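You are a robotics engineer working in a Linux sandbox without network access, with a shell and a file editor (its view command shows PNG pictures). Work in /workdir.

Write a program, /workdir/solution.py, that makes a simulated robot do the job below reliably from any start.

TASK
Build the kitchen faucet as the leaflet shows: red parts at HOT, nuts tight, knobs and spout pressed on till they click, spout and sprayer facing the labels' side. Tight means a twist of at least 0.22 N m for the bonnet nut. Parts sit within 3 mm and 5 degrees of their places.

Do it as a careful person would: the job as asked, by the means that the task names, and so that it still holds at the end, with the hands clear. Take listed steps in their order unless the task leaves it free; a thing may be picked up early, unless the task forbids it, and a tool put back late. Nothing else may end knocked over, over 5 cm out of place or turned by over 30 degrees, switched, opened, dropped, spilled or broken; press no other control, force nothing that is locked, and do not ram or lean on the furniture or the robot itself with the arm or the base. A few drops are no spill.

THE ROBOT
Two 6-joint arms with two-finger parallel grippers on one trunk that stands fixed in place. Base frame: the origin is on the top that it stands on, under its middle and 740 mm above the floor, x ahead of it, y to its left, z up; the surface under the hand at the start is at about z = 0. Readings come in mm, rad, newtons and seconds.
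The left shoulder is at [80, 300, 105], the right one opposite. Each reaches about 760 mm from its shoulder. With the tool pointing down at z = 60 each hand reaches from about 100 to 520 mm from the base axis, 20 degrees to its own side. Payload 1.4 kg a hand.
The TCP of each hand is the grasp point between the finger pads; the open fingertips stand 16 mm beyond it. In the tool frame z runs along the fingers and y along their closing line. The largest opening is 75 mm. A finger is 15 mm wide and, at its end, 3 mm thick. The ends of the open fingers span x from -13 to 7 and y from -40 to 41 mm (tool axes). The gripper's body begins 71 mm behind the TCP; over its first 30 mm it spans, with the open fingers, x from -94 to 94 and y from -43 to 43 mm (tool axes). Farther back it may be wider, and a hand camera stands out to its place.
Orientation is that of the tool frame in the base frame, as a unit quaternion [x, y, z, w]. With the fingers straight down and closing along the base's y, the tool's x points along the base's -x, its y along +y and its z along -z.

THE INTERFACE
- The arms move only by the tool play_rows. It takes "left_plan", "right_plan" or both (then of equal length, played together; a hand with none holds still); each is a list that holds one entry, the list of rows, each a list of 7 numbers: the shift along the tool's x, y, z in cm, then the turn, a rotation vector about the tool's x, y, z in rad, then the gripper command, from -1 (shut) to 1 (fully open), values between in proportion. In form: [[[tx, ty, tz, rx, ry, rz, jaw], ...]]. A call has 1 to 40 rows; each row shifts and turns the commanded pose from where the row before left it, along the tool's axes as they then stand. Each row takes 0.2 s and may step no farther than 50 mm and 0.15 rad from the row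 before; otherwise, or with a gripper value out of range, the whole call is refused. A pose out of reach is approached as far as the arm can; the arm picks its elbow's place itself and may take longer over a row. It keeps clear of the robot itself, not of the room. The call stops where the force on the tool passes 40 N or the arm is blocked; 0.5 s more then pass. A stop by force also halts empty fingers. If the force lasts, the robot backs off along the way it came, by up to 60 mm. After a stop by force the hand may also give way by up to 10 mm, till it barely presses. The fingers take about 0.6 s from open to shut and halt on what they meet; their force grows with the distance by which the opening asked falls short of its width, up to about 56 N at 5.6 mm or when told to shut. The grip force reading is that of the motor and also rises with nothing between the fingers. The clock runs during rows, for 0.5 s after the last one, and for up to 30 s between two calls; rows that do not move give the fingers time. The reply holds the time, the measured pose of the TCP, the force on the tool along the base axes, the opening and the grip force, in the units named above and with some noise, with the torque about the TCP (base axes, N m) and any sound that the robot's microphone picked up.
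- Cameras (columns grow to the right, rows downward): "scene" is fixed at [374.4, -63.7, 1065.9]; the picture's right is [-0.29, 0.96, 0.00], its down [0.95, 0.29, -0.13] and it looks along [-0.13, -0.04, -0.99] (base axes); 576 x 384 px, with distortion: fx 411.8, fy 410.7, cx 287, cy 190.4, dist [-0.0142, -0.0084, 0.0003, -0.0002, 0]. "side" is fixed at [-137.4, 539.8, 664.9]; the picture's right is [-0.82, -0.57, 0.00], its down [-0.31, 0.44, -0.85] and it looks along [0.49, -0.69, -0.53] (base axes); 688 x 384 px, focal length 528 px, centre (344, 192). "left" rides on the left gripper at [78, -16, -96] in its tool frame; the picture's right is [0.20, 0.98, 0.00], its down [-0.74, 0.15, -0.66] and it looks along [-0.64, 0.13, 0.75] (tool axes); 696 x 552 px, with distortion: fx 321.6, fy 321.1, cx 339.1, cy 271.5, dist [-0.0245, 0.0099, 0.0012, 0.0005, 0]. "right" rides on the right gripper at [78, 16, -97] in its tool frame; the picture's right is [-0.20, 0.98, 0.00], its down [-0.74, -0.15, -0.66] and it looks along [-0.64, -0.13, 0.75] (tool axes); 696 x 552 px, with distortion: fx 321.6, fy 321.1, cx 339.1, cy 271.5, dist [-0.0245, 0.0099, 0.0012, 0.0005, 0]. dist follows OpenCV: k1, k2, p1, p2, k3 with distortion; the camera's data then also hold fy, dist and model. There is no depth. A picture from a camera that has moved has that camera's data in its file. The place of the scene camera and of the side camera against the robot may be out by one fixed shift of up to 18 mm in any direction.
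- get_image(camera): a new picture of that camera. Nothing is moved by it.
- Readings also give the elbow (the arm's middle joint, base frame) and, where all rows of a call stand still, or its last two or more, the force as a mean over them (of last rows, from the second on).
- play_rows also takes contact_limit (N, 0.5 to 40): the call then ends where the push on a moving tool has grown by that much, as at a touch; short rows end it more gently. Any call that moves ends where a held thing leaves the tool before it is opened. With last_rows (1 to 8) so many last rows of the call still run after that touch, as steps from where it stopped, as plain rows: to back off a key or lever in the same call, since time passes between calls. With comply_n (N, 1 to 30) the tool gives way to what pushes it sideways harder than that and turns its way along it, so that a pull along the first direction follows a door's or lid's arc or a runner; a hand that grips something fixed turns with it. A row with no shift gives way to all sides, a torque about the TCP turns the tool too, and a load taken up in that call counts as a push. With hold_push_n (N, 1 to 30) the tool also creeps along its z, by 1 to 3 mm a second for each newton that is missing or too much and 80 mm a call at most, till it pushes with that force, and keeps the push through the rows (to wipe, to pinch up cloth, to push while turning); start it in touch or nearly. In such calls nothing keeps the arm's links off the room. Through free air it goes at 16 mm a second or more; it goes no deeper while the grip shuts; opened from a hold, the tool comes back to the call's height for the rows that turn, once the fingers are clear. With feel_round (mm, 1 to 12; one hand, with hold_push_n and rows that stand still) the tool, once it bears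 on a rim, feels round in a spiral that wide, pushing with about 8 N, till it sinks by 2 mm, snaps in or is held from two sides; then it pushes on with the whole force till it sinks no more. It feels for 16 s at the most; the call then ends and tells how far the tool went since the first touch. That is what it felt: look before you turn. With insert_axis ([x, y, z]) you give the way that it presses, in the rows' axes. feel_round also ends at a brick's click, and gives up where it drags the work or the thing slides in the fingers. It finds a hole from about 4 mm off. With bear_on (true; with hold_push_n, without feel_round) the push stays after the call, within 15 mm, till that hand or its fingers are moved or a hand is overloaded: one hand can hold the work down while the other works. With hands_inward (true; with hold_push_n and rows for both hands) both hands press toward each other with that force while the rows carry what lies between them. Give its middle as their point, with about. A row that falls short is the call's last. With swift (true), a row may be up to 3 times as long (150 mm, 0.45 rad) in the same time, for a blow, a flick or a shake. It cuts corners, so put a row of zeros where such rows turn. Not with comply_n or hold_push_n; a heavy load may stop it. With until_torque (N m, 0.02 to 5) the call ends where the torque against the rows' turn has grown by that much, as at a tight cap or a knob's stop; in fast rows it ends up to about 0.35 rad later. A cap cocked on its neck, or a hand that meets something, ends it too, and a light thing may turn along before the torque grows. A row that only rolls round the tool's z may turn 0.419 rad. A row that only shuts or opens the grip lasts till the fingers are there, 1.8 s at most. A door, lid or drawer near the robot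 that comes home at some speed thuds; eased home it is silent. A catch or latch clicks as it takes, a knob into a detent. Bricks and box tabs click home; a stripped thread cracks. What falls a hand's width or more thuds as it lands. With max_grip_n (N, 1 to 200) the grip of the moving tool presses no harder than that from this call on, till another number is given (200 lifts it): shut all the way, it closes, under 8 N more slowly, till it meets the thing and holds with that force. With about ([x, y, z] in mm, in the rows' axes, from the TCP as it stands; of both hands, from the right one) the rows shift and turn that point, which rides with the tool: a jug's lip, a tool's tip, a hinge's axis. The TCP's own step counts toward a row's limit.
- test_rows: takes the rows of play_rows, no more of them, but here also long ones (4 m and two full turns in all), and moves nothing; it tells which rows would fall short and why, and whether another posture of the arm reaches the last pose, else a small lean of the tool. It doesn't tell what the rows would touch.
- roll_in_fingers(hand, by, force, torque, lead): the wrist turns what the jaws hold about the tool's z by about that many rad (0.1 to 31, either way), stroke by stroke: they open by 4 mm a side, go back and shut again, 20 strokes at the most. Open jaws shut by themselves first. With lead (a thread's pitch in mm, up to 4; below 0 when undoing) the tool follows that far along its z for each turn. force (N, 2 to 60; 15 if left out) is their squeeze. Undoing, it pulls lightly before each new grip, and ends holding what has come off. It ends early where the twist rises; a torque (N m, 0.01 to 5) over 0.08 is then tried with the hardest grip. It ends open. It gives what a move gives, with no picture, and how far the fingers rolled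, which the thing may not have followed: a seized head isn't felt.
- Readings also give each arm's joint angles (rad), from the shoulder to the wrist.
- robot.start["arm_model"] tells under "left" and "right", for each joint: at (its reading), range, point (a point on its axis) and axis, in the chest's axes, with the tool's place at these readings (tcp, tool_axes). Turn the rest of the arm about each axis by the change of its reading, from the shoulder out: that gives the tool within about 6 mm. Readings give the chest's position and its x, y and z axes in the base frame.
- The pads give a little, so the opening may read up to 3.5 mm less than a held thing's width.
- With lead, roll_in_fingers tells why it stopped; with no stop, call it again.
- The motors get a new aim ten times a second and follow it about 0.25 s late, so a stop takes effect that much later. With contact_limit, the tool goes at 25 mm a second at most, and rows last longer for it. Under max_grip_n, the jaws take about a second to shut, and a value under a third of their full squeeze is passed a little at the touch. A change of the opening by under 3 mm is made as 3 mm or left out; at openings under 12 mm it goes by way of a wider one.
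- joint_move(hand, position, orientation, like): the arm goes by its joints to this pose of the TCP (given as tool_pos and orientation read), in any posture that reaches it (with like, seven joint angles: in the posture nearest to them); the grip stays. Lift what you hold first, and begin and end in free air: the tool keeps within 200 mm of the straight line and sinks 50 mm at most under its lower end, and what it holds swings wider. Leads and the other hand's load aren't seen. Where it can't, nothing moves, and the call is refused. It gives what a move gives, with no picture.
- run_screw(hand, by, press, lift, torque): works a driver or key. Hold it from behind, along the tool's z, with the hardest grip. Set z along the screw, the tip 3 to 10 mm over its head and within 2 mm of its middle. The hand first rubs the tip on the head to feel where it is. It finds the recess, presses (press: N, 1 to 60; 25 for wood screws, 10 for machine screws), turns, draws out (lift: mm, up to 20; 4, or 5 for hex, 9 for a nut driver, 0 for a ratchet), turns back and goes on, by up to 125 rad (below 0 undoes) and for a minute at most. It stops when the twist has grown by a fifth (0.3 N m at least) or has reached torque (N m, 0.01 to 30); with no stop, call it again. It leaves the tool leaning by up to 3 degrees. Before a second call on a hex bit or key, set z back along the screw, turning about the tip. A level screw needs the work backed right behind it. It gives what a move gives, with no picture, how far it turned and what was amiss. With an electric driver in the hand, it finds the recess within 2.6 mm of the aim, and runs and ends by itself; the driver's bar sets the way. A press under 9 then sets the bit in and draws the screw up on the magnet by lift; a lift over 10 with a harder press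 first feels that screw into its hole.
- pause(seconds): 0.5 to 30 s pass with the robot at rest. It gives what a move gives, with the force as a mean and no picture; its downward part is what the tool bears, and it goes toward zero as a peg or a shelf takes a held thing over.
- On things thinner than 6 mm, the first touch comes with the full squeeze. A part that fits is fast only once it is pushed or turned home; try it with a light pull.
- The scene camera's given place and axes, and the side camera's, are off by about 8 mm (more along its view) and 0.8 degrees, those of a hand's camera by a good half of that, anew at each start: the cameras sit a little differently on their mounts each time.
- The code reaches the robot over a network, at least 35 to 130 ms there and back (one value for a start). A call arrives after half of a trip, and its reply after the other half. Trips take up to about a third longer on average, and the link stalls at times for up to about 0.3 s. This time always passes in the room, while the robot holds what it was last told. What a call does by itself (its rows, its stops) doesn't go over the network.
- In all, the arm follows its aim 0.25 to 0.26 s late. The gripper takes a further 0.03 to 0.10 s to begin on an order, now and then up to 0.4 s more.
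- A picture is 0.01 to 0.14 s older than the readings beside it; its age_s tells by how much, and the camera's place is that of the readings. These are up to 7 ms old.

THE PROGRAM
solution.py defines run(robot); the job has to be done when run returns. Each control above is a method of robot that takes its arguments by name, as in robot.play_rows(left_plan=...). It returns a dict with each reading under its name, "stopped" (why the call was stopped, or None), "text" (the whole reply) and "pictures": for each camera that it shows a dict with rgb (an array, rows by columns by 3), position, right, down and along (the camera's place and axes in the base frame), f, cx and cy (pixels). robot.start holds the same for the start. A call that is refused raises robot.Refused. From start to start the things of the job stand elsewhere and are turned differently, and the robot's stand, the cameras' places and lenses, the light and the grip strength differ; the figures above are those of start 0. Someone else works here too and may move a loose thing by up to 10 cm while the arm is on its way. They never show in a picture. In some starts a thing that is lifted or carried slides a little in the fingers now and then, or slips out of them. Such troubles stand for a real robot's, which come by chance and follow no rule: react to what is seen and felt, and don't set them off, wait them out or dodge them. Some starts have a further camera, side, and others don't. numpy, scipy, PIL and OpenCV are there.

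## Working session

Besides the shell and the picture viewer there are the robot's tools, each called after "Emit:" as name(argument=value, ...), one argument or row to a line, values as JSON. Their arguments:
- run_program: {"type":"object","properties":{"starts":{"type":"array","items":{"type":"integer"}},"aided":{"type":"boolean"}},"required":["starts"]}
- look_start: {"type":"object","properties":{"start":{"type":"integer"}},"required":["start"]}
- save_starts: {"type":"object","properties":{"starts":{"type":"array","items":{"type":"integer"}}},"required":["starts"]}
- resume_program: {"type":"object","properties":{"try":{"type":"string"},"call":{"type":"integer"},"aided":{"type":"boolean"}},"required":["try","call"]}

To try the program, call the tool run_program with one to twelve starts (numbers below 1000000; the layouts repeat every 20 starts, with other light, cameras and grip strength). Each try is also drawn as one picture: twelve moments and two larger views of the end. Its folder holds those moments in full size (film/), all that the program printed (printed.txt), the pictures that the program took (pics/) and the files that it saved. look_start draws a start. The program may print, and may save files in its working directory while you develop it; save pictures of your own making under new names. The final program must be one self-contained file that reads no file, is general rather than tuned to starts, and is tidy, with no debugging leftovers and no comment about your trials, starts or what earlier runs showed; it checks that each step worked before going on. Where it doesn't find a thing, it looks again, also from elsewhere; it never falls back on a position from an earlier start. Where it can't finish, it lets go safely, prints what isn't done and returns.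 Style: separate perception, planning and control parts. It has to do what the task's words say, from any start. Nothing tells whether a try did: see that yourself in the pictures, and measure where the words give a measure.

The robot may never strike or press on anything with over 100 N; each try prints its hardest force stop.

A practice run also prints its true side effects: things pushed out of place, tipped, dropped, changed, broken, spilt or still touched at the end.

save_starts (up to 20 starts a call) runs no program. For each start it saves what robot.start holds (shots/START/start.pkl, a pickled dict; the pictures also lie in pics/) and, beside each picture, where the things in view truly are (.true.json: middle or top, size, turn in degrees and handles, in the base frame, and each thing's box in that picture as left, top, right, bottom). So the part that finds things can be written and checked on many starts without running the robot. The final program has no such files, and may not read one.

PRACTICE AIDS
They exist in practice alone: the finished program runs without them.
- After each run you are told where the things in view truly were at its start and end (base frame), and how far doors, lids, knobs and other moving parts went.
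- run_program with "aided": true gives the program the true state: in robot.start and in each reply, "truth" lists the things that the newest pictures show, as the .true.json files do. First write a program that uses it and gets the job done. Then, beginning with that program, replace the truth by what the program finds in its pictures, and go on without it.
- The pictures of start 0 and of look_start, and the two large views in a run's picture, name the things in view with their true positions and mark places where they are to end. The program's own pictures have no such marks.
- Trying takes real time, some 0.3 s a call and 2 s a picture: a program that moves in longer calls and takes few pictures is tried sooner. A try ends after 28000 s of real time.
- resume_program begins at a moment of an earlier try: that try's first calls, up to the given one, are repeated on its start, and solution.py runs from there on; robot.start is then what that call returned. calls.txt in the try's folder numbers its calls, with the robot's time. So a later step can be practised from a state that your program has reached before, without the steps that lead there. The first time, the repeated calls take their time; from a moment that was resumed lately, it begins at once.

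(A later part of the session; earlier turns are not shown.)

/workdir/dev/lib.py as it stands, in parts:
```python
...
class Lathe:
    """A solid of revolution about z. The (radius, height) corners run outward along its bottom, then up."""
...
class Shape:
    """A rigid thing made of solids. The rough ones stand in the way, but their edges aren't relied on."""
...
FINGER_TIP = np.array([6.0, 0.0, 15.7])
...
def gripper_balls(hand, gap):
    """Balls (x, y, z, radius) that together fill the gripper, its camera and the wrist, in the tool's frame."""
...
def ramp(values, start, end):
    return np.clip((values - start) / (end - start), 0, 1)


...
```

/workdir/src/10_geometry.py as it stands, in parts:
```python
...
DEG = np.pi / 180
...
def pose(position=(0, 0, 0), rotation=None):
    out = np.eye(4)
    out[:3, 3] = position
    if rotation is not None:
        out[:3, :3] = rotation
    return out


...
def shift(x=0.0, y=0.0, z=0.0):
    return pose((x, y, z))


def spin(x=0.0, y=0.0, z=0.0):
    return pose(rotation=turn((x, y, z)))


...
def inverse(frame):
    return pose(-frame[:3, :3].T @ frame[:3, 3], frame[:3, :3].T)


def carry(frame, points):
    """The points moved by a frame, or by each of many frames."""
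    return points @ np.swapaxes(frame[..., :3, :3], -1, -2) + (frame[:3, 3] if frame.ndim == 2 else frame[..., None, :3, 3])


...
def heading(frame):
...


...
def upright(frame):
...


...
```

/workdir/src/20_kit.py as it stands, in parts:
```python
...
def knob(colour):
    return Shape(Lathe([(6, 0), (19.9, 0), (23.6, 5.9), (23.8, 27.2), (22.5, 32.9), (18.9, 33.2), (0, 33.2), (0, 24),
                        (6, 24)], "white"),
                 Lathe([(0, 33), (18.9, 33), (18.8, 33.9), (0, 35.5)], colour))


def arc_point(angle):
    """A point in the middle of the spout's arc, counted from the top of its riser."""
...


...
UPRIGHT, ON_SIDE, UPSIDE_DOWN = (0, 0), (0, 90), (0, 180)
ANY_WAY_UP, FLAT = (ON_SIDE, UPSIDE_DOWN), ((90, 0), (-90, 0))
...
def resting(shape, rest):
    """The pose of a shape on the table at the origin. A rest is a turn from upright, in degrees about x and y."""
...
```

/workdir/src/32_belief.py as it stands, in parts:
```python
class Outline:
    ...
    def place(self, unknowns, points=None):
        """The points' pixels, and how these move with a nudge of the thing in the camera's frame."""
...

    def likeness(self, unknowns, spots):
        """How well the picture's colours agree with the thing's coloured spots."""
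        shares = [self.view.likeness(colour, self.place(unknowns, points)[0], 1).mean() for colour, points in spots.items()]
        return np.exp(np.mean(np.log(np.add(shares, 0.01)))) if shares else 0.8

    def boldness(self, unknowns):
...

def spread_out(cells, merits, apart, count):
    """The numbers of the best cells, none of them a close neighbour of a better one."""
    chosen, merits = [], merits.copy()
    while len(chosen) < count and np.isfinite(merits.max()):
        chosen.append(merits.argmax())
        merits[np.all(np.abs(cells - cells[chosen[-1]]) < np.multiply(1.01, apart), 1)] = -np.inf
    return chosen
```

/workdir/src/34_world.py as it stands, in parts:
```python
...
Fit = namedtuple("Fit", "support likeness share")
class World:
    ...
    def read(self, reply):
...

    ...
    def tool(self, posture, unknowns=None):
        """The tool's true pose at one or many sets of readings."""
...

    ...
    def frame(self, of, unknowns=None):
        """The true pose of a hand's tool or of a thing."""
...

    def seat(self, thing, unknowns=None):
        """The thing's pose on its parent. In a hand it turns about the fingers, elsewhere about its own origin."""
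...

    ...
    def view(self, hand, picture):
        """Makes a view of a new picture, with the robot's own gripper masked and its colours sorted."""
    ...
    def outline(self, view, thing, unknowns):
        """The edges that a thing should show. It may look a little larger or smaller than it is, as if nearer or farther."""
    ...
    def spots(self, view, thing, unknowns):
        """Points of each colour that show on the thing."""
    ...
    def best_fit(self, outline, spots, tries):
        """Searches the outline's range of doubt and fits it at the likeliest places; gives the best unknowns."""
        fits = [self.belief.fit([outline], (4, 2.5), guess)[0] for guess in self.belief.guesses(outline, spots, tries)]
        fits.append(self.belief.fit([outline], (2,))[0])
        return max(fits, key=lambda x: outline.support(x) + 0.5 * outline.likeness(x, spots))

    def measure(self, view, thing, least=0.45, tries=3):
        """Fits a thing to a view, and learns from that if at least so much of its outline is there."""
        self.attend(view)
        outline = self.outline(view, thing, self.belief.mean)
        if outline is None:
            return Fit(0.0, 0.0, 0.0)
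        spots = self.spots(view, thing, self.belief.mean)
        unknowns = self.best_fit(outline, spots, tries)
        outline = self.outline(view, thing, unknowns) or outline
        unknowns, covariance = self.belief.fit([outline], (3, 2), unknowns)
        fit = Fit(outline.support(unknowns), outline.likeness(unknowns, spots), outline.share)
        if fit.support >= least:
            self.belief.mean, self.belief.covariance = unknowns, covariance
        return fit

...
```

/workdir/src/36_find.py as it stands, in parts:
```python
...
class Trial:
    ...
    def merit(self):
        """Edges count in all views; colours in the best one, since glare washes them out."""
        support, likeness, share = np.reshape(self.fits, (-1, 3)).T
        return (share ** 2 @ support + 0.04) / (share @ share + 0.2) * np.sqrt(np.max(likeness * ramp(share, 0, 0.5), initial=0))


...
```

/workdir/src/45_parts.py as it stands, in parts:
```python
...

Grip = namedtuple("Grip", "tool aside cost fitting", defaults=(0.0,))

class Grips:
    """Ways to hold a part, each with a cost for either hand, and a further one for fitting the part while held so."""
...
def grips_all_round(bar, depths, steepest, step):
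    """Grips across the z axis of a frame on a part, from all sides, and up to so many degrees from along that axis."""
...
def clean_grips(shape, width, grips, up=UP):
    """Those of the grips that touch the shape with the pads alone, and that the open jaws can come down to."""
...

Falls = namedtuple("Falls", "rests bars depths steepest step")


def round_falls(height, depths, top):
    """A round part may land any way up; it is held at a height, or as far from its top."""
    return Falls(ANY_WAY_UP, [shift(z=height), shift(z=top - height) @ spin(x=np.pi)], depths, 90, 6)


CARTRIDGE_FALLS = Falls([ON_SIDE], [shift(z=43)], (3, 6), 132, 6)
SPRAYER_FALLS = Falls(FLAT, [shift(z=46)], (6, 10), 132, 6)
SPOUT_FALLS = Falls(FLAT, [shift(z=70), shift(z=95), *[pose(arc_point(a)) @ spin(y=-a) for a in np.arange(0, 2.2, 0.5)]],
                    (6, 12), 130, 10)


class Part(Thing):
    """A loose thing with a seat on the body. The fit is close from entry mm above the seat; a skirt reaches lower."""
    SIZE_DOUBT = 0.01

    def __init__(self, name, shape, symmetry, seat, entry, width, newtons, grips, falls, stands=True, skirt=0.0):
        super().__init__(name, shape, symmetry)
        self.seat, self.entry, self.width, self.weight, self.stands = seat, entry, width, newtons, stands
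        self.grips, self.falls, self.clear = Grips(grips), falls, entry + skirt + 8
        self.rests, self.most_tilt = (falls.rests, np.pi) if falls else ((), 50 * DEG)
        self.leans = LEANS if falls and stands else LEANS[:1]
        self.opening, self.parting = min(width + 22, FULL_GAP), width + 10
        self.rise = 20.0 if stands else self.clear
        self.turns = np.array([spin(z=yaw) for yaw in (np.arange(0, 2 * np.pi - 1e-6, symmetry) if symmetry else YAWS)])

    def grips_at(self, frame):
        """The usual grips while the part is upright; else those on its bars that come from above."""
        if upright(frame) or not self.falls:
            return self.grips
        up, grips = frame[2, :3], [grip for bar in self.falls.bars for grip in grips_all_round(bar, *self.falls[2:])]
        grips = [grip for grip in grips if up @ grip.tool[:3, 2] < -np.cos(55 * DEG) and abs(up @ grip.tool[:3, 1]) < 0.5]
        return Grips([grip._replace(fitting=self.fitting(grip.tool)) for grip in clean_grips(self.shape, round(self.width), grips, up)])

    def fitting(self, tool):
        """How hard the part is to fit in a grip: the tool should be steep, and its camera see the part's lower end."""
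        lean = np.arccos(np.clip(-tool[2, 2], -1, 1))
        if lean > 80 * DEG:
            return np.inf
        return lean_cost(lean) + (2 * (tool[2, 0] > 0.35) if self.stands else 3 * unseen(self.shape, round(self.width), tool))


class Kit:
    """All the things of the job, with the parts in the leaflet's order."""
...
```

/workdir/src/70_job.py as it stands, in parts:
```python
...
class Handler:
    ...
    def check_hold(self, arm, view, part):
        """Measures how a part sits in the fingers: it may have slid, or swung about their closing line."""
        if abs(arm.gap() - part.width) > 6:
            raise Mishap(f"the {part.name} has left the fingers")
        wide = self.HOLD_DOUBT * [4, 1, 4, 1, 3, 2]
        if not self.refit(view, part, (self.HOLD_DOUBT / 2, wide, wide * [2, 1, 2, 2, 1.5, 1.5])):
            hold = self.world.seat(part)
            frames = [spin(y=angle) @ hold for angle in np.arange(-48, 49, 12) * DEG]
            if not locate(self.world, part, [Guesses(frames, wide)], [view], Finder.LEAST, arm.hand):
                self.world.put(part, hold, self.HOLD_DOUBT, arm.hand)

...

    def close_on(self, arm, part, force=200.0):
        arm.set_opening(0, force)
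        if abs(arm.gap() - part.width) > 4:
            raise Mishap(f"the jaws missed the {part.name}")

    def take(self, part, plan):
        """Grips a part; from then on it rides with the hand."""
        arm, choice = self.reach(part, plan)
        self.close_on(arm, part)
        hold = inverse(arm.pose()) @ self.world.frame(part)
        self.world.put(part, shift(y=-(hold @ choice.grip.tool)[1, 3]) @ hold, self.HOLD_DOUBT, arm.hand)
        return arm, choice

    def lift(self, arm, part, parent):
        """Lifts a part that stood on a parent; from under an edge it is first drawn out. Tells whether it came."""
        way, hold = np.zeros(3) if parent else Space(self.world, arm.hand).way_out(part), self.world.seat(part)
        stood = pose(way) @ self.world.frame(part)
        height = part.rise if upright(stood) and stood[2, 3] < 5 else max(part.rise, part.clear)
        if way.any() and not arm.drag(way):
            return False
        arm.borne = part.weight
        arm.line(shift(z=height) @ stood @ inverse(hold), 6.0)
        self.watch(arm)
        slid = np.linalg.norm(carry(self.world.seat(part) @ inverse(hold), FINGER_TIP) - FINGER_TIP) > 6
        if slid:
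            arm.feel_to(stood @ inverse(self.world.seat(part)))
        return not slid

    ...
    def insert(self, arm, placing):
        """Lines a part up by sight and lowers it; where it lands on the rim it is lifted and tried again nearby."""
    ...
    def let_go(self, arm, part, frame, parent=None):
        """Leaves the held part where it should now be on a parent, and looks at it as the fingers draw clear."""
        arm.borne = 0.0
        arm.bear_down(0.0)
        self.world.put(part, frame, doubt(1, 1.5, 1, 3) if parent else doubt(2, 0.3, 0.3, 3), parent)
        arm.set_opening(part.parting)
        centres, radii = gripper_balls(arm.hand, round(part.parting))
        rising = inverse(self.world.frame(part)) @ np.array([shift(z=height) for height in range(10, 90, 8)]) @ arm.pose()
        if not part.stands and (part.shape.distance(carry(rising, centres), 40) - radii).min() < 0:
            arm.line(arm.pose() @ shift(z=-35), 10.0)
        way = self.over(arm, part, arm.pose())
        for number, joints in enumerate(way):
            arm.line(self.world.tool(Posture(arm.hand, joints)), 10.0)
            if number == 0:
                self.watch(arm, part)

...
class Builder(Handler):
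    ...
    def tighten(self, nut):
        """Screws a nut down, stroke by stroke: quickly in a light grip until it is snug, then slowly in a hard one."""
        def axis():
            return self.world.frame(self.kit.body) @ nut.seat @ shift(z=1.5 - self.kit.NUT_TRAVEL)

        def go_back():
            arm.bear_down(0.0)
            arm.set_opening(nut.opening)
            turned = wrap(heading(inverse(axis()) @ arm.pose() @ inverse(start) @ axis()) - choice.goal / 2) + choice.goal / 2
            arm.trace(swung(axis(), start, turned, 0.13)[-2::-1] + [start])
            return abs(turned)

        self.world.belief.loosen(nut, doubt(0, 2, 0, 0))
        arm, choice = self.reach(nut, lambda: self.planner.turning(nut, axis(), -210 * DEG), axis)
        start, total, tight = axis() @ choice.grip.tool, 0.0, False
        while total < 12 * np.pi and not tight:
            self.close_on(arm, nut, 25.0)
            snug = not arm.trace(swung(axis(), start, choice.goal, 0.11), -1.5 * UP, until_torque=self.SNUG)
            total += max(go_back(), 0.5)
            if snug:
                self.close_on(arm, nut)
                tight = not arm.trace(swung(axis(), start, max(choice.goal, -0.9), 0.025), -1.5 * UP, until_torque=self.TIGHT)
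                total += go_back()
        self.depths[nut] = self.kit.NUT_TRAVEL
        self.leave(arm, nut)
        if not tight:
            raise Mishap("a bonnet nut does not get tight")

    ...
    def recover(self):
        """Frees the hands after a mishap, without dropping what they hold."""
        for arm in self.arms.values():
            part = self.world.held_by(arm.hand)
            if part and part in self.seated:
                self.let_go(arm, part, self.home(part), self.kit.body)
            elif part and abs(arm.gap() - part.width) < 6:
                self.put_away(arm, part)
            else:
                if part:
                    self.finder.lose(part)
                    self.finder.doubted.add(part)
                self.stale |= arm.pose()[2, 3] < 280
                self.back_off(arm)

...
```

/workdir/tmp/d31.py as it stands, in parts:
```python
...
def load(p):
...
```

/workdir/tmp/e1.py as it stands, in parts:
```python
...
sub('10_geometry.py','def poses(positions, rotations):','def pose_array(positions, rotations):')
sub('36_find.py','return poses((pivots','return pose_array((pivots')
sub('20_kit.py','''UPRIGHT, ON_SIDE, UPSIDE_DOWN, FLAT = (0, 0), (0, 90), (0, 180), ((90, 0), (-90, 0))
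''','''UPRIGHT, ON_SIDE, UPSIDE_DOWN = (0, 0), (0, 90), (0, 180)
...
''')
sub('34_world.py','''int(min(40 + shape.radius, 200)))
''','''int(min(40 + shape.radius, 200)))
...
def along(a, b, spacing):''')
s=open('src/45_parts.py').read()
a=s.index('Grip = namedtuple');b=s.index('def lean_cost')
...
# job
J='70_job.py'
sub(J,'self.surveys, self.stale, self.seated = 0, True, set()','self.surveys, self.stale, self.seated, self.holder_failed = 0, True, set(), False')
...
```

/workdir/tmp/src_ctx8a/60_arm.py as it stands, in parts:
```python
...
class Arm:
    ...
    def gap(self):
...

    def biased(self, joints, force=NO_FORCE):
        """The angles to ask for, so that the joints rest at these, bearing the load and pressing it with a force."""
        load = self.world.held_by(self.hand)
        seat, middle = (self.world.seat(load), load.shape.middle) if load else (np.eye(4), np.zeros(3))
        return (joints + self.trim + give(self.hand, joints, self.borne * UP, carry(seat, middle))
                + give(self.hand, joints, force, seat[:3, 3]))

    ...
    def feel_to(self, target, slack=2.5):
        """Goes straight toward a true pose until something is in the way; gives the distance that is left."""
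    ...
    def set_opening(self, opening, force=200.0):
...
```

View /workdir/tmp/a.png

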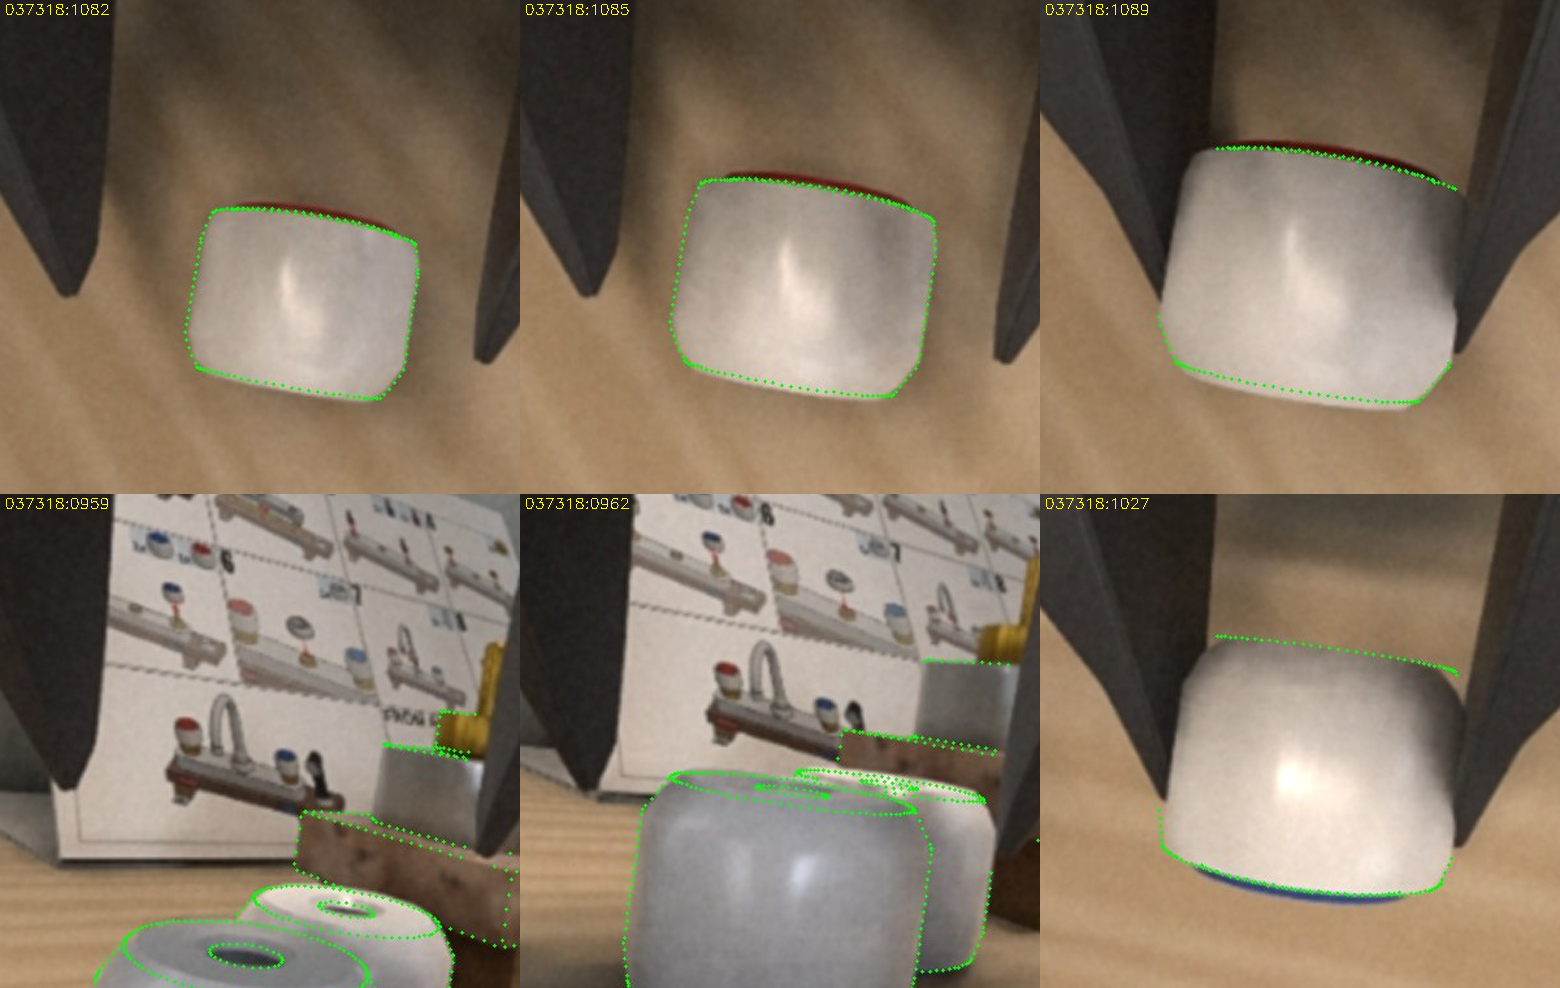

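```bash
cd /workdir && ls -t tmp/*.py | head -12; cat dev/fallen.py; cat crop; cat lg; cat tmp/pp.py; cat $(ls -t tmp/*.py | head -1)
```

```text
tmp/g3.py
tmp/e1.py
tmp/g2.py
tmp/g1.py
tmp/devsol.py
tmp/e5.py
tmp/d35.py
tmp/e4.py
tmp/d34.py
tmp/e3.py
tmp/mem.py
tmp/d33.py
"""offline bench on the dropped-part states"""
import sys,os
sys.path.insert(0,'/workdir/dev')
from hx import *
TRUTH={
215:"deck plate [455, -106, 31] tilt 153 | red cartridge [180, -183, 10] tilt 90 | blue cartridge [180, -142, 10] tilt 90 | spout ring [256, -286, 8] tilt 0 | side sprayer [362, -320, 16] tilt 91 | bonnet nut [236, -120, 6] tilt 180 | red knob [417, 127, 23] tilt 90 | bonnet nut [228, 80, 6] tilt 0 | blue knob [88, 17, 23] tilt 90 | spout [410, -255, 38] tilt 99",
216:"red cartridge [455, 105, 10] tilt 90 | blue cartridge [464, -85, 10] tilt 90 | red knob [293, 227, 19] tilt 0 | blue knob [353, 137, 19] tilt 180 | spout [528, 57, 79] tilt 145",
217:"deck plate [241, -58, 13] tilt 0 | red cartridge [436, -156, 27] tilt 0 | blue cartridge [370, 111, 10] tilt 90 | spout ring [107, -65, 8] tilt 0 | side sprayer [243, -305, 16] tilt 91 | bonnet nut [141, 70, 6] tilt 0 | red knob [364, 167, 19] tilt 180 | bonnet nut [272, 138, 6] tilt 180 | blue knob [372, 218, 19] tilt 180 | spout [310, -159, 56] tilt 104",
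218:"red cartridge [190, 45, 10] tilt 90 | blue cartridge [477, 206, 10] tilt 90 | side sprayer [424, -296, 16] tilt 91 | red knob [337, 207, 19] tilt 180 | blue knob [463, 141, 19] tilt 180 | spout [482, -133, 24] tilt 70",
202:"deck plate [206, -88, 13] tilt 0 | red cartridge [263, -181, 10] tilt 90 | blue cartridge [267, 63, 10] tilt 90 | spout ring [351, -323, 46] tilt 155 | side sprayer [305, -286, 38] tilt 105 | bonnet nut [88, 4, 6] tilt 0 | red knob [312, 151, 23] tilt 90 | bonnet nut [302, 58, 6] tilt 0 | blue knob [562, 154, 23] tilt 90 | spout [428, -238, 89] tilt 29"}
import re
def truth(s): return [(m[1].strip(),np.array(eval(m[2]),float),int(m[3])) for m in re.finditer(r'([a-z ]+) (\[.*?\]) tilt (\d+)',TRUTH[s])]
def rebuild(B):
    """a Builder of the current code with the old one's knowledge"""
    kit=Kit();W=B.world;old=[B.kit.body,B.kit.holder]+B.kit.parts;new=[kit.body,kit.holder]+kit.parts;m=dict(zip(old,new))
    for o,n in m.items():
        n.anchor=o.anchor;n.parent=m.get(o.parent,o.parent)
        if hasattr(o,'seat'): n.seat=o.seat
    W.things=[m[t] for t in W.things]
    W.belief.slots={(m[k] if k in m else (m[k[0]],k[1]) if k[0] in m else k):v for k,v in W.belief.slots.items()}
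    N=Builder.__new__(Builder);N.__dict__=dict(B.__dict__);N.kit=kit;N.finder=Finder(W,kit);N.planner=Planner(W)
    N.holder_failed=False
    if hasattr(B.finder,'doubted'): N.finder.doubted={m[t] for t in B.finder.doubted};N.finder.last={m[t]:f for t,f in B.finder.last.items()}
    N.seated={m[t] for t in B.seated};N.depths={m[t]:d for t,d in B.depths.items()}
    return N
def case(s,k=0):
    d=glob.glob(f'/workdir/runs/0*_start{s}/views.pkl')[-1][:-9]
    n,_,B=pickle.load(open(d+'ck00.pkl','rb'));V=pickle.load(open(d+'views.pkl','rb'))[0][k]
    for v in V: v.rgb=v.rgb.astype(np.float32)
    return rebuild(B),V
def report(B,s):
    W=B.world;out=[]
    for t in B.kit.parts:
        tr=[x for x in truth(s) if x[0]==t.name]
        if t not in W.things: out.append(f'{t.name}: MISSING'+('' if tr else '?'));continue
        F=W.frame(t);c=carry(F,t.shape.middle)
        if tr:
            _,p,a=min(tr,key=lambda x:np.linalg.norm(x[1]-c));out.append(f'{t.name}: {np.linalg.norm(p-c):.0f}mm tilt {tilt(F)/DEG:.0f}/{a}')
        else: out.append(f'{t.name}: {np.round(c)} tilt {tilt(F)/DEG:.0f}')
    return ' | '.join(out)
#!/usr/bin/env python3
# crop cols scale x0 y0 x1 y1 RUN n n n  -> tmp/a.png from overlay jpgs
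import sys,cv2,numpy as np,glob
cols,sc=int(sys.argv[1]),float(sys.argv[2]);b=[int(a) for a in sys.argv[3:7]];ims=[];run=None
import os
if os.path.exists('/workdir/tmp/a.png'): os.remove('/workdir/tmp/a.png')
for a in sys.argv[7:]:
    if '_' in a: run=a;continue
    f=min(glob.glob(f'/workdir/runs/{run}/o*.jpg'),key=lambda f:abs(int(f[-8:-4])-int(a)-.1));a=f[-8:-4]
    i=cv2.imread(f)[b[1]:b[3],b[0]:b[2]]
    i=cv2.resize(i,None,fx=sc,fy=sc,interpolation=cv2.INTER_AREA if sc<1 else cv2.INTER_CUBIC);cv2.putText(i,run[:3]+run[9:]+':'+a,(4,14),0,0.5,(0,255,255),1);ims.append(i)
while len(ims)%cols: ims.append(np.zeros_like(ims[0]))
cv2.imwrite('/workdir/tmp/a.png',np.vstack([np.hstack(ims[k:k+cols]) for k in range(0,len(ims),cols)]))
#!/usr/bin/env python3
import sys,re,glob
d=glob.glob('/workdir/runs/'+sys.argv[1])[0];a,b=int(sys.argv[2]),int(sys.argv[3]);fl=' '.join(sys.argv[4:])
for l in open(d+'/log.txt'):
    m=re.match(r'\[(\d+) (\d+)s\]\s*(.*)',l)
    if not m or not a<=int(m[1])<=b: continue
    t=m[3]
    if 'e' in fl and not re.match(r'!!|STEP|MISS|find|RIM|tight|way_out|>>.*(limit|left the|heard|short|block)',t): continue
    if re.match('route|settled|bear 0|yaw|stock',t) and not any(k in fl and t.startswith(w) for k,w in dict(r='route',t='settled',b='bear',y='yaw',k='stock').items()): continue
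    if t.startswith('see'):
        if 's' not in fl: continue
        t=re.sub(r'(\w+ )?(\w{3})\w* ([\d.]+)/[\d.]+ ([\d.]+)mm ([\d.]+)d',lambda m:f'{m[2]} {m[3][1:]} {m[4]}/{m[5]}',t)
    t=t.replace('the force on the tool changed by as much as was asked; the commanded pose now lies on the row\'s line, as far along as the tool got','touch').replace('; the commanded pose is now the measured one','').replace('stopped in ','').replace(' hand)',')')
    print(m[1],t[:(400 if 'w' in fl else 170)])
import sys,glob,cv2,numpy as np
def pic(run,n):
    calls=[l.split() for l in open(f'/workdir/runs/{run}/calls.txt')]
    k=sum(1 for c in calls if c[0].isdigit() and int(c[0])<=n and c[-1]=='get_image')
    fs=sorted(f for f in glob.glob(f'/workdir/runs/{run}/pics/*.png') if not f.split('/')[-1].startswith('000'))
    return fs[k-1]
if __name__=='__main__':
    ims=[]
    for run,a,b in (('031_start5',479,481),('031_start10',448,450)):
        A,B=(cv2.imread(pic(run,n))[::-1,::-1] for n in (a,b));print(pic(run,a),pic(run,b))
        e=cv2.Canny(cv2.GaussianBlur(A,(0,0),1),20,50);C=B.copy();C[e>0]=(0,255,0)
        ims.append(np.hstack([cv2.resize(x[220:552,280:660],None,fx=2,fy=2) for x in (A,C)]))
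    cv2.imwrite('/workdir/tmp/a.png',np.vstack(ims))
import sys
sys.path.insert(0,'/workdir/dev')
from fallen import *
for s in map(int,sys.argv[1:]):
    B,V=case(s,0);W=B.world;F=B.finder;kit=B.kit
    for t in kit.parts:
        if t not in W.things: F.last[t]=shift(300,-50,100);F.doubted.add(t)
    t0=time.time();F.take_stock(V);print('==',s,'%.0fs'%(time.time()-t0),report(B,s),flush=True)
    for p in kit.parts:
        if p in W.things and not upright(W.frame(p)):
            goals=Goals(kit.body,p.seat@(p.turns if p.stands else np.array([spin(z=y) for y in YAWS])))
            t0=time.time();d=B.planner.carrying(p,goals);t1=time.time();st=B.planner.stopovers(p,goals);t2=time.time()
            r=B.planner.carrying(p,st) if len(st.frames) else Choice();t3=time.time()
            def say(c): return '%.1f'%c.cost+('' if not np.isfinite(c.cost) else ' %s pitch %.0f lean %.0f'%(c.hand,np.arccos(-(W.frame(p)@c.grip.tool)[2,2])/DEG,np.arctan2(-c.grip.tool[2,0],-c.grip.tool[2,2])/DEG))
            print('  ',p.name,'tilt %.0f'%(tilt(W.frame(p))/DEG),'direct',say(d),'| relay',say(r),'| onward',np.min(st.costs,initial=99).round(1),len(st.frames),'| %.0f %.0f %.0f s'%(t1-t0,t2-t1,t3-t2),flush=True)
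```

```bash
cd /workdir && python3 - <<'E'
import json,glob
for s in (0,1):
    for t in json.load(open(glob.glob(f'shots/{s}/pics/*scene*.true.json')[0])):
        if isinstance(t,dict) and ('knob' in t['name'] or 'cart' in t['name']): print(t)
E
./lg 037_start318 563 760 s | head -120
```

```text
563 left bonnet nut [0.0 0.2 0.1 0.0]
563 STEP 7 seat red knob
569 see bod .82 0.6/0.1; pla .70 0.1/0.0; car .73 0.0/0.0; nut .90 0.2/0.1; kno .78 0.7/0.1; kno .77 0.6/2.4
572 see bod .75 0.4/0.0; pla .54 0.2/0.0; car .50 0.0/0.0; nut .83 0.1/0.1; kno .75 0.3/0.4; kno .76 0.2/1.5
573 felt [-0.5 0.2 0.4] [0.4 -0.2 0.1] F [0.2, 0.7, 0.2]
573 reached red knob left cost 0.5 pitch 20 head -90 lean 20 [0.0 1.9 24.8] goal None miss [-0.5 0.2 0.4]
574 gap 45.4 59.0
576 see l kno .68 0.5/0.7; kno .67 0.6/0.7; pla .61 0.9/0.1; car .46 0.0/0.0; nut .73 0.1/0.0
576 DROP red knob row 2 of 13
578 !! seat red knob: practice drop
614 find red knob 0.56 [317.3 183.4 17.8] tilt 180 9s
617 see bod .75 0.8/0.2; pla .64 0.0/0.0; kno .88 0.9/0.1
617 find red knob 0.57 [317.8 183.2 17.8] tilt 180 9s
619 see l kno .90 1.6/0.1
619 find red knob 0.6 [316.7 183.3 17.9] tilt 180 10s
619 plan red knob -> body left inf 0s
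619 plan red knob -> table right 3.6 1s
619 plan red knob -> table right 3.6 1s
624 see r kno .85 2.5/0.2; kno .35 1.0/0.0; kno .36 1.1/0.1
624 !! seat red knob: the red knob is not where it was
659 find red knob 0.56 [318.3 183.5 17.8] tilt 180 8s
662 see bod .77 0.6/0.1; pla .70 0.0/0.0; kno .93 0.9/0.1
662 find red knob 0.61 [318.1 183.2 17.8] tilt 180 9s
664 see l kno .88 1.6/0.1
664 find red knob 0.61 [317.8 183.4 17.9] tilt 180 10s
664 plan red knob -> body left inf 0s
664 plan red knob -> table right 3.5 1s
664 plan red knob -> table right 3.5 1s
669 see r kno .84 2.0/0.2; kno .37 0.7/0.0; kno .37 0.7/0.0
669 !! seat red knob: the red knob is not where it was
706 find red knob 0.57 [317.9 183.2 17.7] tilt 180 9s
709 see bod .75 0.9/0.1; pla .68 0.0/0.0; kno .89 0.4/0.1
709 find red knob 0.58 [317.9 183.2 17.8] tilt 180 10s
711 see l kno .90 1.6/0.1
711 find red knob 0.6 [317.7 183.1 17.9] tilt 180 10s
711 plan red knob -> body left inf 0s
711 plan red knob -> table right 3.6 1s
711 plan red knob -> table right 3.6 1s
716 see r kno .85 1.8/0.2; kno .34 0.6/0.0; kno .35 0.6/0.0
716 !! seat red knob: the red knob is not where it was
751 find red knob 0.57 [318.2 183.5 17.8] tilt 180 10s
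755 see bod .73 0.8/0.1; pla .67 0.0/0.0; kno .89 1.0/0.1
755 find red knob 0.6 [318.1 183.2 17.8] tilt 180 11s
757 see l kno .88 0.9/0.1
757 find red knob 0.6 [317.7 183.2 17.8] tilt 180 11s
757 plan red knob -> body left inf 0s
757 plan red knob -> table right 3.6 1s
757 plan red knob -> table right 3.6 1s
```

```bash
cd /workdir && ls shots/0 shots/0/pics; python3 -c "
import json,glob
d=json.load(open(glob.glob('shots/0/pics/*scene*true.json')[0]))
print(type(d), str(d)[:1500])"; ./crop 3 0.8 300 400 1100 1104 037_start318 617 619 624
```

```text
shots/0:
pics
start.pkl

shots/0/pics:
000_left.json
000_left.png
000_left.true.json
000_right.json
000_right.png
000_right.true.json
000_scene.json
000_scene.png
000_scene.true.json
000_side.json
000_side.png
000_side.true.json
<class 'dict'> {'time_s': 0.0, 'things': [{'name': 'deck plate', 'centre': [219.0, -155.0, 13.0], 'size': [258.0, 54.0, 25.0], 'yaw': 130.0, 'tilt': 0, 'foot_top_z': [0.0, 25.0], 'box': [224, 149, 320, 203]}, {'name': 'red cartridge', 'centre': [63.0, -55.0, 27.0], 'size': [26.0, 20.0, 54.0], 'yaw': 13.0, 'tilt': 0, 'foot_top_z': [0.0, 54.0], 'box': [322, 125, 331, 136]}, {'name': 'blue cartridge', 'centre': [349.0, 22.0, 27.0], 'size': [26.0, 20.0, 54.0], 'yaw': -97.0, 'tilt': 0, 'foot_top_z': [0.0, 54.0], 'box': [318, 239, 328, 247]}, {'name': 'spout ring', 'centre': [233.0, -355.0, 8.0], 'size': [42.0, 42.0, 15.0], 'yaw': -36.0, 'tilt': 0, 'foot_top_z': [0.0, 15.0], 'box': [191, 150, 208, 167]}, {'name': 'side sprayer', 'centre': [457.0, -458.0, 60.0], 'size': [34.0, 49.0, 120.0], 'yaw': 77.0, 'tilt': 0, 'foot_top_z': [0.0, 120.0], 'box': [108, 216, 132, 237]}, {'name': 'bonnet nut', 'centre': [249.0, 62.0, 6.0], 'size': [35.0, 35.0, 12.0], 'yaw': -86.0, 'tilt': 0, 'foot_top_z': [0.0, 12.0], 'box':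 [341, 204, 355, 218]}, {'name': 'red knob', 'centre': [441.0, -144.0, 19.0], 'size': [47.0, 47.0, 37.0], 'yaw': -178.0, 'tilt': 0, 'foot_top_z': [0.0, 37.0], 'box': [240, 249, 260, 269]}, {'name': 'bonnet nut', 'centre': [363.0, 127.0, 6.0], 'size': [35.0, 35.0, 12.0], 'yaw': -76.0, 'tilt': 0, 'foot_top_z': [0.0, 12.0], 'box': [353, 255, 367, 268]}, {'name': 'blue knob', 'centre': [452.0, 14.0, 19.0], 'size': [47.0, 47.0, 37.0], 'yaw': 61.0, 'tilt': 0, 'foot_top_z': [0.0, 37.0], 'box': [299, 2
```

View /workdir/tmp/a.png

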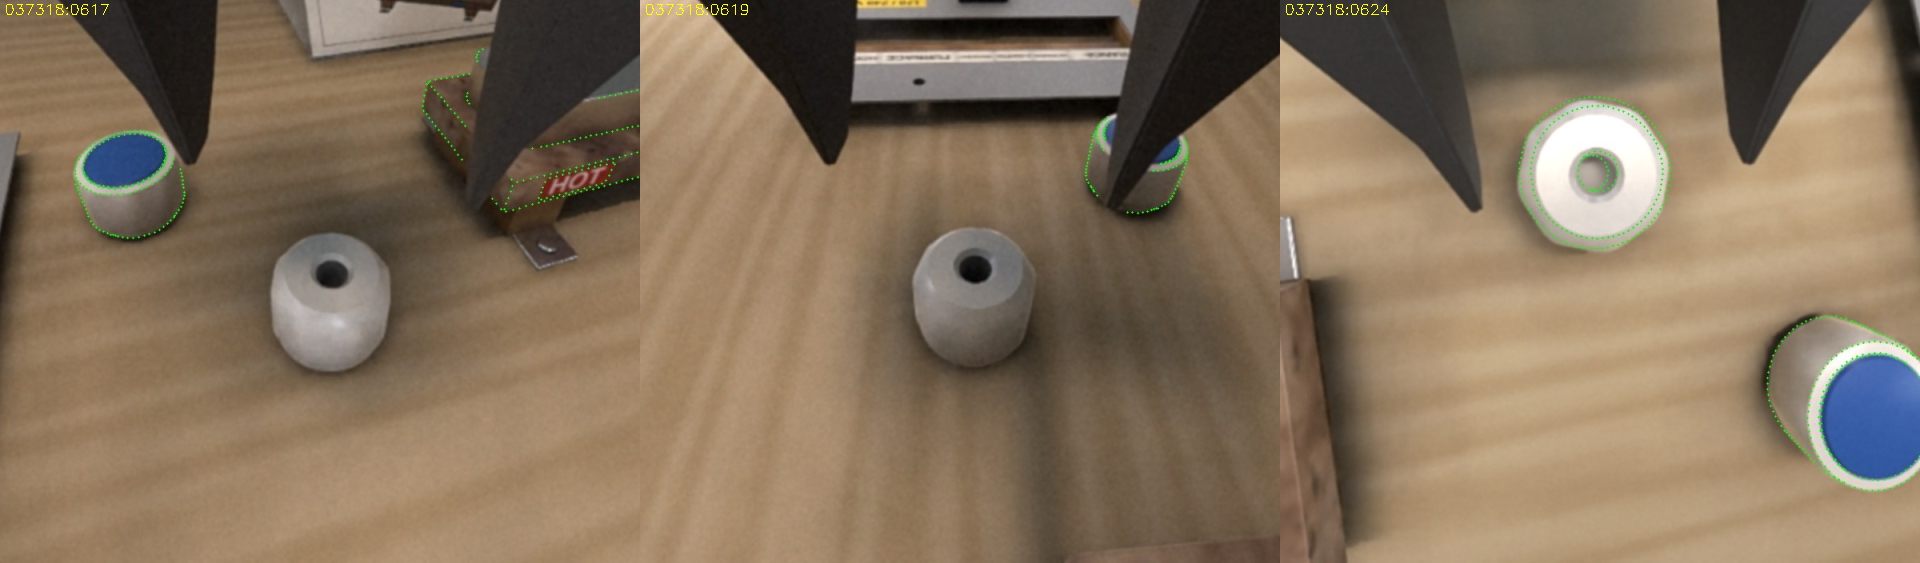

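```bash
cd /workdir && for r in runs/033* runs/037*; do echo $r; grep -h "stroke" $r/log.txt | grep -v "T \[0.0, 0.0, 0.0\]" | awk '/-> False/' | grep -E "gap 3[0-9]" | sed -E 's/\[[0-9]+ [0-9]+s\] +stroke //; s/F \[[^]]*\] //' | grep -E "^(3[0-9]|2[0-9]) rows" | tail -4 | tr '\n' ';'; echo; done; ./lg 033_start3 200 330 | grep -E "stroke|STEP|left|>>" | head -40
```

```text
runs/033_start3
22 rows -> False turned -133.6 T [0.07, -0.14, -0.01] gap 33.9;36 rows -> False turned -3.9 T [0.02, 0.0, 0.01] gap 32.9;34 rows -> False turned -28.8 T [-0.08, -0.02, -0.09] gap 33.6;36 rows -> False turned -1.7 T [0.07, 0.05, -0.02] gap 33.2;
runs/033_start4
34 rows -> False turned -34.1 T [0.03, 0.04, -0.13] gap 33.5;36 rows -> False turned -5.2 T [-0.08, -0.2, 0.0] gap 33.2;31 rows -> False turned -104.4 T [-0.11, 0.01, -0.05] gap 33.5;36 rows -> False turned -2.9 T [0.04, -0.07, -0.02] gap 33.9;
runs/033_start6
36 rows -> False turned -1.6 T [-0.12, -0.27, -0.08] gap 33.6;31 rows -> False turned -112.6 T [-0.1, 0.12, -0.02] gap 33.2;36 rows -> False turned -5.3 T [-0.07, -0.03, 0.04] gap 33.6;
runs/033_start7
36 rows -> False turned -28.2 T [0.04, -0.1, 0.02] gap 33.1;34 rows -> False turned -28.2 T [-0.03, -0.08, -0.08] gap 33.5;36 rows -> False turned -3.1 T [0.03, -0.05, -0.02] gap 33.2;
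runs/033_start8
27 rows -> False turned -91.1 T [0.01, 0.09, -0.06] gap 34.3;36 rows -> False turned -7.1 T [0.0, -0.11, 0.02] gap 33.9;34 rows -> False turned -26.4 T [0.01, 0.06, -0.09] gap 33.5;36 rows -> False turned -3.3 T [-0.05, -0.07, 0.0] gap 33.3;
runs/033_start9
27 rows -> False turned -97.6 T [-0.1, 0.16, -0.03] gap 33.5;36 rows -> False turned -13.5 T [-0.05, 0.07, -0.02] gap 32.7;36 rows -> False turned -12.5 T [0.22, -0.26, 0.06] gap 32.9;
runs/037_start316
20 rows -> False turned -6.1 T [0.05, -0.01, -0.09] gap 33.1;36 rows -> False turned -11.1 T [0.08, 0.07, 0.08] gap 32.8;
runs/037_start317
31 rows -> False turned -111.6 T [-0.07, 0.12, -0.07] gap 33.3;36 rows -> False turned -7.0 T [-0.12, -0.09, 0.02] gap 33.8;36 rows -> False turned -13.8 T [-0.09, 0.06, -0.01] gap 33.0;
runs/037_start318
31 rows -> False turned -109.0 T [-0.17, 0.15, -0.06] gap 34.2;36 rows -> False turned -7.6 T [0.29, 0.3, -0.06] gap 33.0;34 rows -> False turned -33.6 T [-0.03, -0.14, -0.07] gap 33.3;36 rows -> False turned -4.1 T [-0.05, 0.14, -0.04] gap 33.0;
211 stroke 18 rows -> True turned -1.0 F [-1.9, -0.6, 2.5] T [0.06, -0.12, -0.06] gap 33.6
218 left bonnet nut [0.2 -0.3 0.3 0.0]
218 STEP 4 tighten bonnet nut
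226 stroke 22 rows -> True turned -134.8 F [-2.9, -2.6, -1.0] T [0.15, -0.15, 0.07] gap 33.9
231 stroke 22 rows -> True turned -135.4 F [-1.5, -2.1, 0.2] T [0.03, -0.09, 0.05] gap 34.3
236 stroke 22 rows -> True turned -134.7 F [-2.3, -2.7, 0.6] T [0.18, -0.24, 0.12] gap 33.2
241 stroke 22 rows -> True turned -135.0 F [0.9, -0.3, 0.8] T [-0.01, -0.03, 0.06] gap 34.3
246 stroke 22 rows -> True turned -135.1 F [-0.3, -0.3, 1.4] T [0.13, -0.15, -0.03] gap 33.2
251 stroke 22 rows -> True turned -134.6 F [-2.8, -2.4, -0.6] T [0.12, -0.22, 0.09] gap 34.3
256 stroke 22 rows -> True turned -135.3 F [-2.2, -3.2, -0.9] T [0.13, -0.18, 0.05] gap 33.2
261 >> row 22 (right): the torque grew by the amount asked
261 stroke 22 rows -> False turned -133.6 F [-0.2, 0.7, 1.7] T [0.07, -0.14, -0.01] gap 33.9
267 >> row 5 (right): the torque grew by the amount asked
267 stroke 36 rows -> False turned -3.9 F [-0.3, -0.3, 0.7] T [0.02, 0.0, 0.01] gap 32.9
276 left bonnet nut [0.3 0.0 0.2 0.0]
276 STEP 5 seat bonnet nut
286 reached bonnet nut left cost 1.2 pitch 20 head 75 goal 15 miss [-1.1 -0.0 -2.0]
299 >> row 3 (left): touch
307 left bonnet nut [0.1 -0.1 0.1 0.0]
307 STEP 6 tighten bonnet nut
315 reached bonnet nut left cost 1.5 pitch 10 head 60 goal -3.6651914291880923 miss [0.4 0.0 -0.5]
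317 stroke 34 rows -> True turned 150.4 F [0.5, -1.5, 0.0] T [0.07, 0.11, 0.08] gap 33.6
322 stroke 34 rows -> True turned 150.4 F [-0.5, 1.0, -0.2] T [0.1, 0.16, 0.07] gap 33.6
327 stroke 34 rows -> True turned 150.6 F [0.6, -1.7, 1.2] T [0.16, 0.11, 0.07] gap 33.6
```

```bash
cd /workdir && cp -r src tmp/src_ctx9 && python3 - <<'E'
import sys
sys.path.insert(0,'dev'); from ed import sub
sub('20_kit.py','''    return Shape(Lathe([(6, 0), (19.9, 0), (23.6, 5.9), (23.8, 27.2), (22.5, 32.9), (18.9, 33.2), (0, 33.2), (0, 24),
                        (6, 24)], "white"),
                 Lathe([(0, 33), (18.9, 33), (18.8, 33.9), (0, 35.5)], colour))''',
'''    return Shape(Lathe([(8.2, -0.4), (17.3, -0.4), (17.4, 0.1), (21.3, 1.5), (23.6, 5.9), (23.8, 27.2), (22.5, 32.9),
                        (18.9, 33.2), (0, 33.2), (0, 24), (6, 24), (6, 1.8), (8.1, 0.1)], "white"),
                 Lathe([(0, 33), (18.9, 33), (18.8, 33.9), (0, 36)], colour))''')
# colours per view
sub('32_belief.py','''    def likeness(self, unknowns, spots):
        """How well the picture's colours agree with the thing's coloured spots."""
        shares = [self.view.likeness(colour, self.place(unknowns, points)[0], 1).mean() for colour, points in spots.items()]
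        return np.exp(np.mean(np.log(np.add(shares, 0.01)))) if shares else 0.8
''','''    def likeness(self, unknowns, spots):
        """For each colour, how well the picture agrees with the thing's spots of it."""
        return {colour: self.view.likeness(colour, self.place(unknowns, points)[0], 1).mean() for colour, points in spots.items()}
''')
sub('32_belief.py','''def spread_out(cells''','''def overall(likeness):
    """One measure for the likeness in all colours; chrome has none of its own."""
    return np.exp(np.mean(np.log(np.add(list(likeness.values()), 0.01)))) if likeness else 0.8


def spread_out(cells''')
sub('34_world.py','0.5 * outline.likeness(x, spots))','0.5 * overall(outline.likeness(x, spots)))')
sub('34_world.py','return Fit(0.0, 0.0, 0.0)','return Fit(0.0, {}, 0.0)')
sub('36_find.py','''        """Edges count in all views; colours in the best one, since glare washes them out."""
        support, likeness, share = np.reshape(self.fits, (-1, 3)).T
        return (share ** 2 @ support + 0.04) / (share @ share + 0.2) * np.sqrt(np.max(likeness * ramp(share, 0, 0.5), initial=0))
''','''        """Edges count in all views; each colour in its best one, since glare washes them out."""
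        support, share, likeness = *np.reshape([(fit.support, fit.share) for fit in self.fits], (-1, 2)).T, {}
        for fit in self.fits:
            for colour, value in fit.likeness.items():
                likeness[colour] = max(value, likeness.get(colour, 0.0))
        seen = ramp(share.max(initial=0), 0, 0.5)
        return (share ** 2 @ support + 0.04) / (share @ share + 0.2) * np.sqrt(seen * overall(likeness))
''')
# lift
sub('70_job.py','''        slid = np.linalg.norm(carry(self.world.seat(part) @ inverse(hold), FINGER_TIP) - FINGER_TIP) > 6
        if slid:
            arm.feel_to(stood @ inverse(self.world.seat(part)))
''','''        moved, tip = inverse(hold) @ self.world.seat(part), carry(inverse(hold), FINGER_TIP)
        slid = np.linalg.norm(carry(moved @ spin(z=-heading(moved)), tip) - tip) > 6
        if slid:
            arm.feel_to(stood @ inverse(hold))
''')
# wider grips
sub('45_parts.py','Grip = namedtuple("Grip", "tool aside cost fitting", defaults=(0.0,))','Grip = namedtuple("Grip", "tool aside cost fitting wider", defaults=(0.0, 0.0))')
sub('45_parts.py','''Falls = namedtuple("Falls", "rests bars depths steepest step")
''','''Falls = namedtuple("Falls", "rests bars depths steepest step wider", defaults=(None,))
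''')
sub('45_parts.py','''CARTRIDGE_FALLS = Falls([ON_SIDE], [shift(z=43)], (3, 6), 132, 6)''','''CARTRIDGE_FALLS = Falls([ON_SIDE], [shift(z=43), shift(z=10)], (3, 6), 132, 6, wider=(0.0, 7.6))''')
sub('45_parts.py','''        """The usual grips while the part is upright; else those on its bars that come from above."""
        if upright(frame) or not self.falls:
            return self.grips
        up, grips = frame[2, :3], [grip for bar in self.falls.bars for grip in grips_all_round(bar, *self.falls[2:])]
        grips = [grip for grip in grips if up @ grip.tool[:3, 2] < -np.cos(55 * DEG) and abs(up @ grip.tool[:3, 1]) < 0.5]
        return Grips([grip._replace(fitting=self.fitting(grip.tool)) for grip in clean_grips(self.shape, round(self.width), grips, up)])
''','''        """The usual grips while the part is upright; else those on its bars that come from above."""
        if upright(frame) or not self.falls:
            return self.grips
        up, found = frame[2, :3], []
        for bar, wider in self.falls.bars:
            grips = [grip for grip in grips_all_round(bar, *self.falls[2:])
                     if up @ grip.tool[:3, 2] < -np.cos(55 * DEG) and abs(up @ grip.tool[:3, 1]) < 0.5]
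            found += [grip._replace(fitting=np.inf if wider else self.fitting(grip.tool), wider=wider)
                      for grip in clean_grips(self.shape, round(self.width + wider), grips, up)]
        return Grips(found)
''')
s=open('src/45_parts.py').read()
a=s.index('Falls = namedtuple');b=s.index('class Part(Thing)')
s=s[:a]+'''Falls = namedtuple("Falls", "rests bars depths steepest step")
Bar = namedtuple("Bar", "frame wider", defaults=(0.0,))


def round_falls(height, depths, top):
    """A round part may land any way up; it is held at a height, or as far from its top."""
    return Falls(ANY_WAY_UP, [Bar(shift(z=height)), Bar(shift(z=top - height) @ spin(x=np.pi))], depths, 90, 6)


CARTRIDGE_FALLS = Falls([ON_SIDE], [Bar(shift(z=43)), Bar(shift(z=10), wider=7.6)], (3, 6), 132, 6)
SPRAYER_FALLS = Falls(FLAT, [Bar(shift(z=46))], (6, 10), 132, 6)
SPOUT_FALLS = Falls(FLAT, [Bar(shift(z=70)), Bar(shift(z=95)),
                           *[Bar(pose(arc_point(angle)) @ spin(y=-angle)) for angle in np.arange(0, 2.2, 0.5)]], (6, 12), 130, 10)


'''+s[b:]
open('src/45_parts.py','w').write(s)
sub('70_job.py','''    def close_on(self, arm, part, force=200.0):
        arm.set_opening(0, force)
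        if abs(arm.gap() - part.width) > 4:''','''    def close_on(self, arm, part, grip, force=200.0):
        arm.set_opening(0, force)
        if abs(arm.gap() - part.width - grip.wider) > 4:''')
sub('70_job.py','''        self.close_on(arm, part)
        hold''','''        self.close_on(arm, part, choice.grip)
        hold''')
sub('70_job.py','self.close_on(arm, nut, 25.0)','self.close_on(arm, nut, choice.grip, 25.0)')
sub('70_job.py','self.close_on(arm, nut)\n','self.close_on(arm, nut, choice.grip)\n')
sub('70_job.py','if abs(arm.gap() - part.width) > 6:','if not arm.holds(part):')
sub('70_job.py','elif part and abs(arm.gap() - part.width) < 6:','elif part and arm.holds(part):')
sub('70_job.py','''        arm.set_opening(part.parting)
        centres, radii = gripper_balls(arm.hand, round(part.parting))''','''        arm.set_opening(max(part.parting, arm.gap() + 8))
        centres, radii = gripper_balls(arm.hand, round(arm.opening))''')
sub('60_arm.py','''    def biased(self''','''    def holds(self, part):
        return -6 < self.gap() - part.width < 10

    def biased(self''')
E
grep -n "def upright" -A3 src/10_geometry.py; grep -n "def heading" -A4 src/10_geometry.py; python3 build.py && python3 - <<'E'
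import sys;sys.path.insert(0,'/workdir/dev')
from hx import *
k=Kit();c=k.cartridges[0];g=c.grips_at(resting(c.shape,ON_SIDE));print(len(g.each),sum(x.wider>0 for x in g.each))
print(resting(k.knobs[0].shape,UPRIGHT)[2,3],resting(k.knobs[0].shape,UPSIDE_DOWN)[2,3])
E
```

```text
80:def upright(frame):
81-    return tilt(frame) < 12 * DEG
82-
83-
72:def heading(frame):
73-    return np.arctan2(frame[1, 0], frame[0, 0])
74-
75-
76-def tilt(frame):
341 127
0.0 35.88333333333333
```

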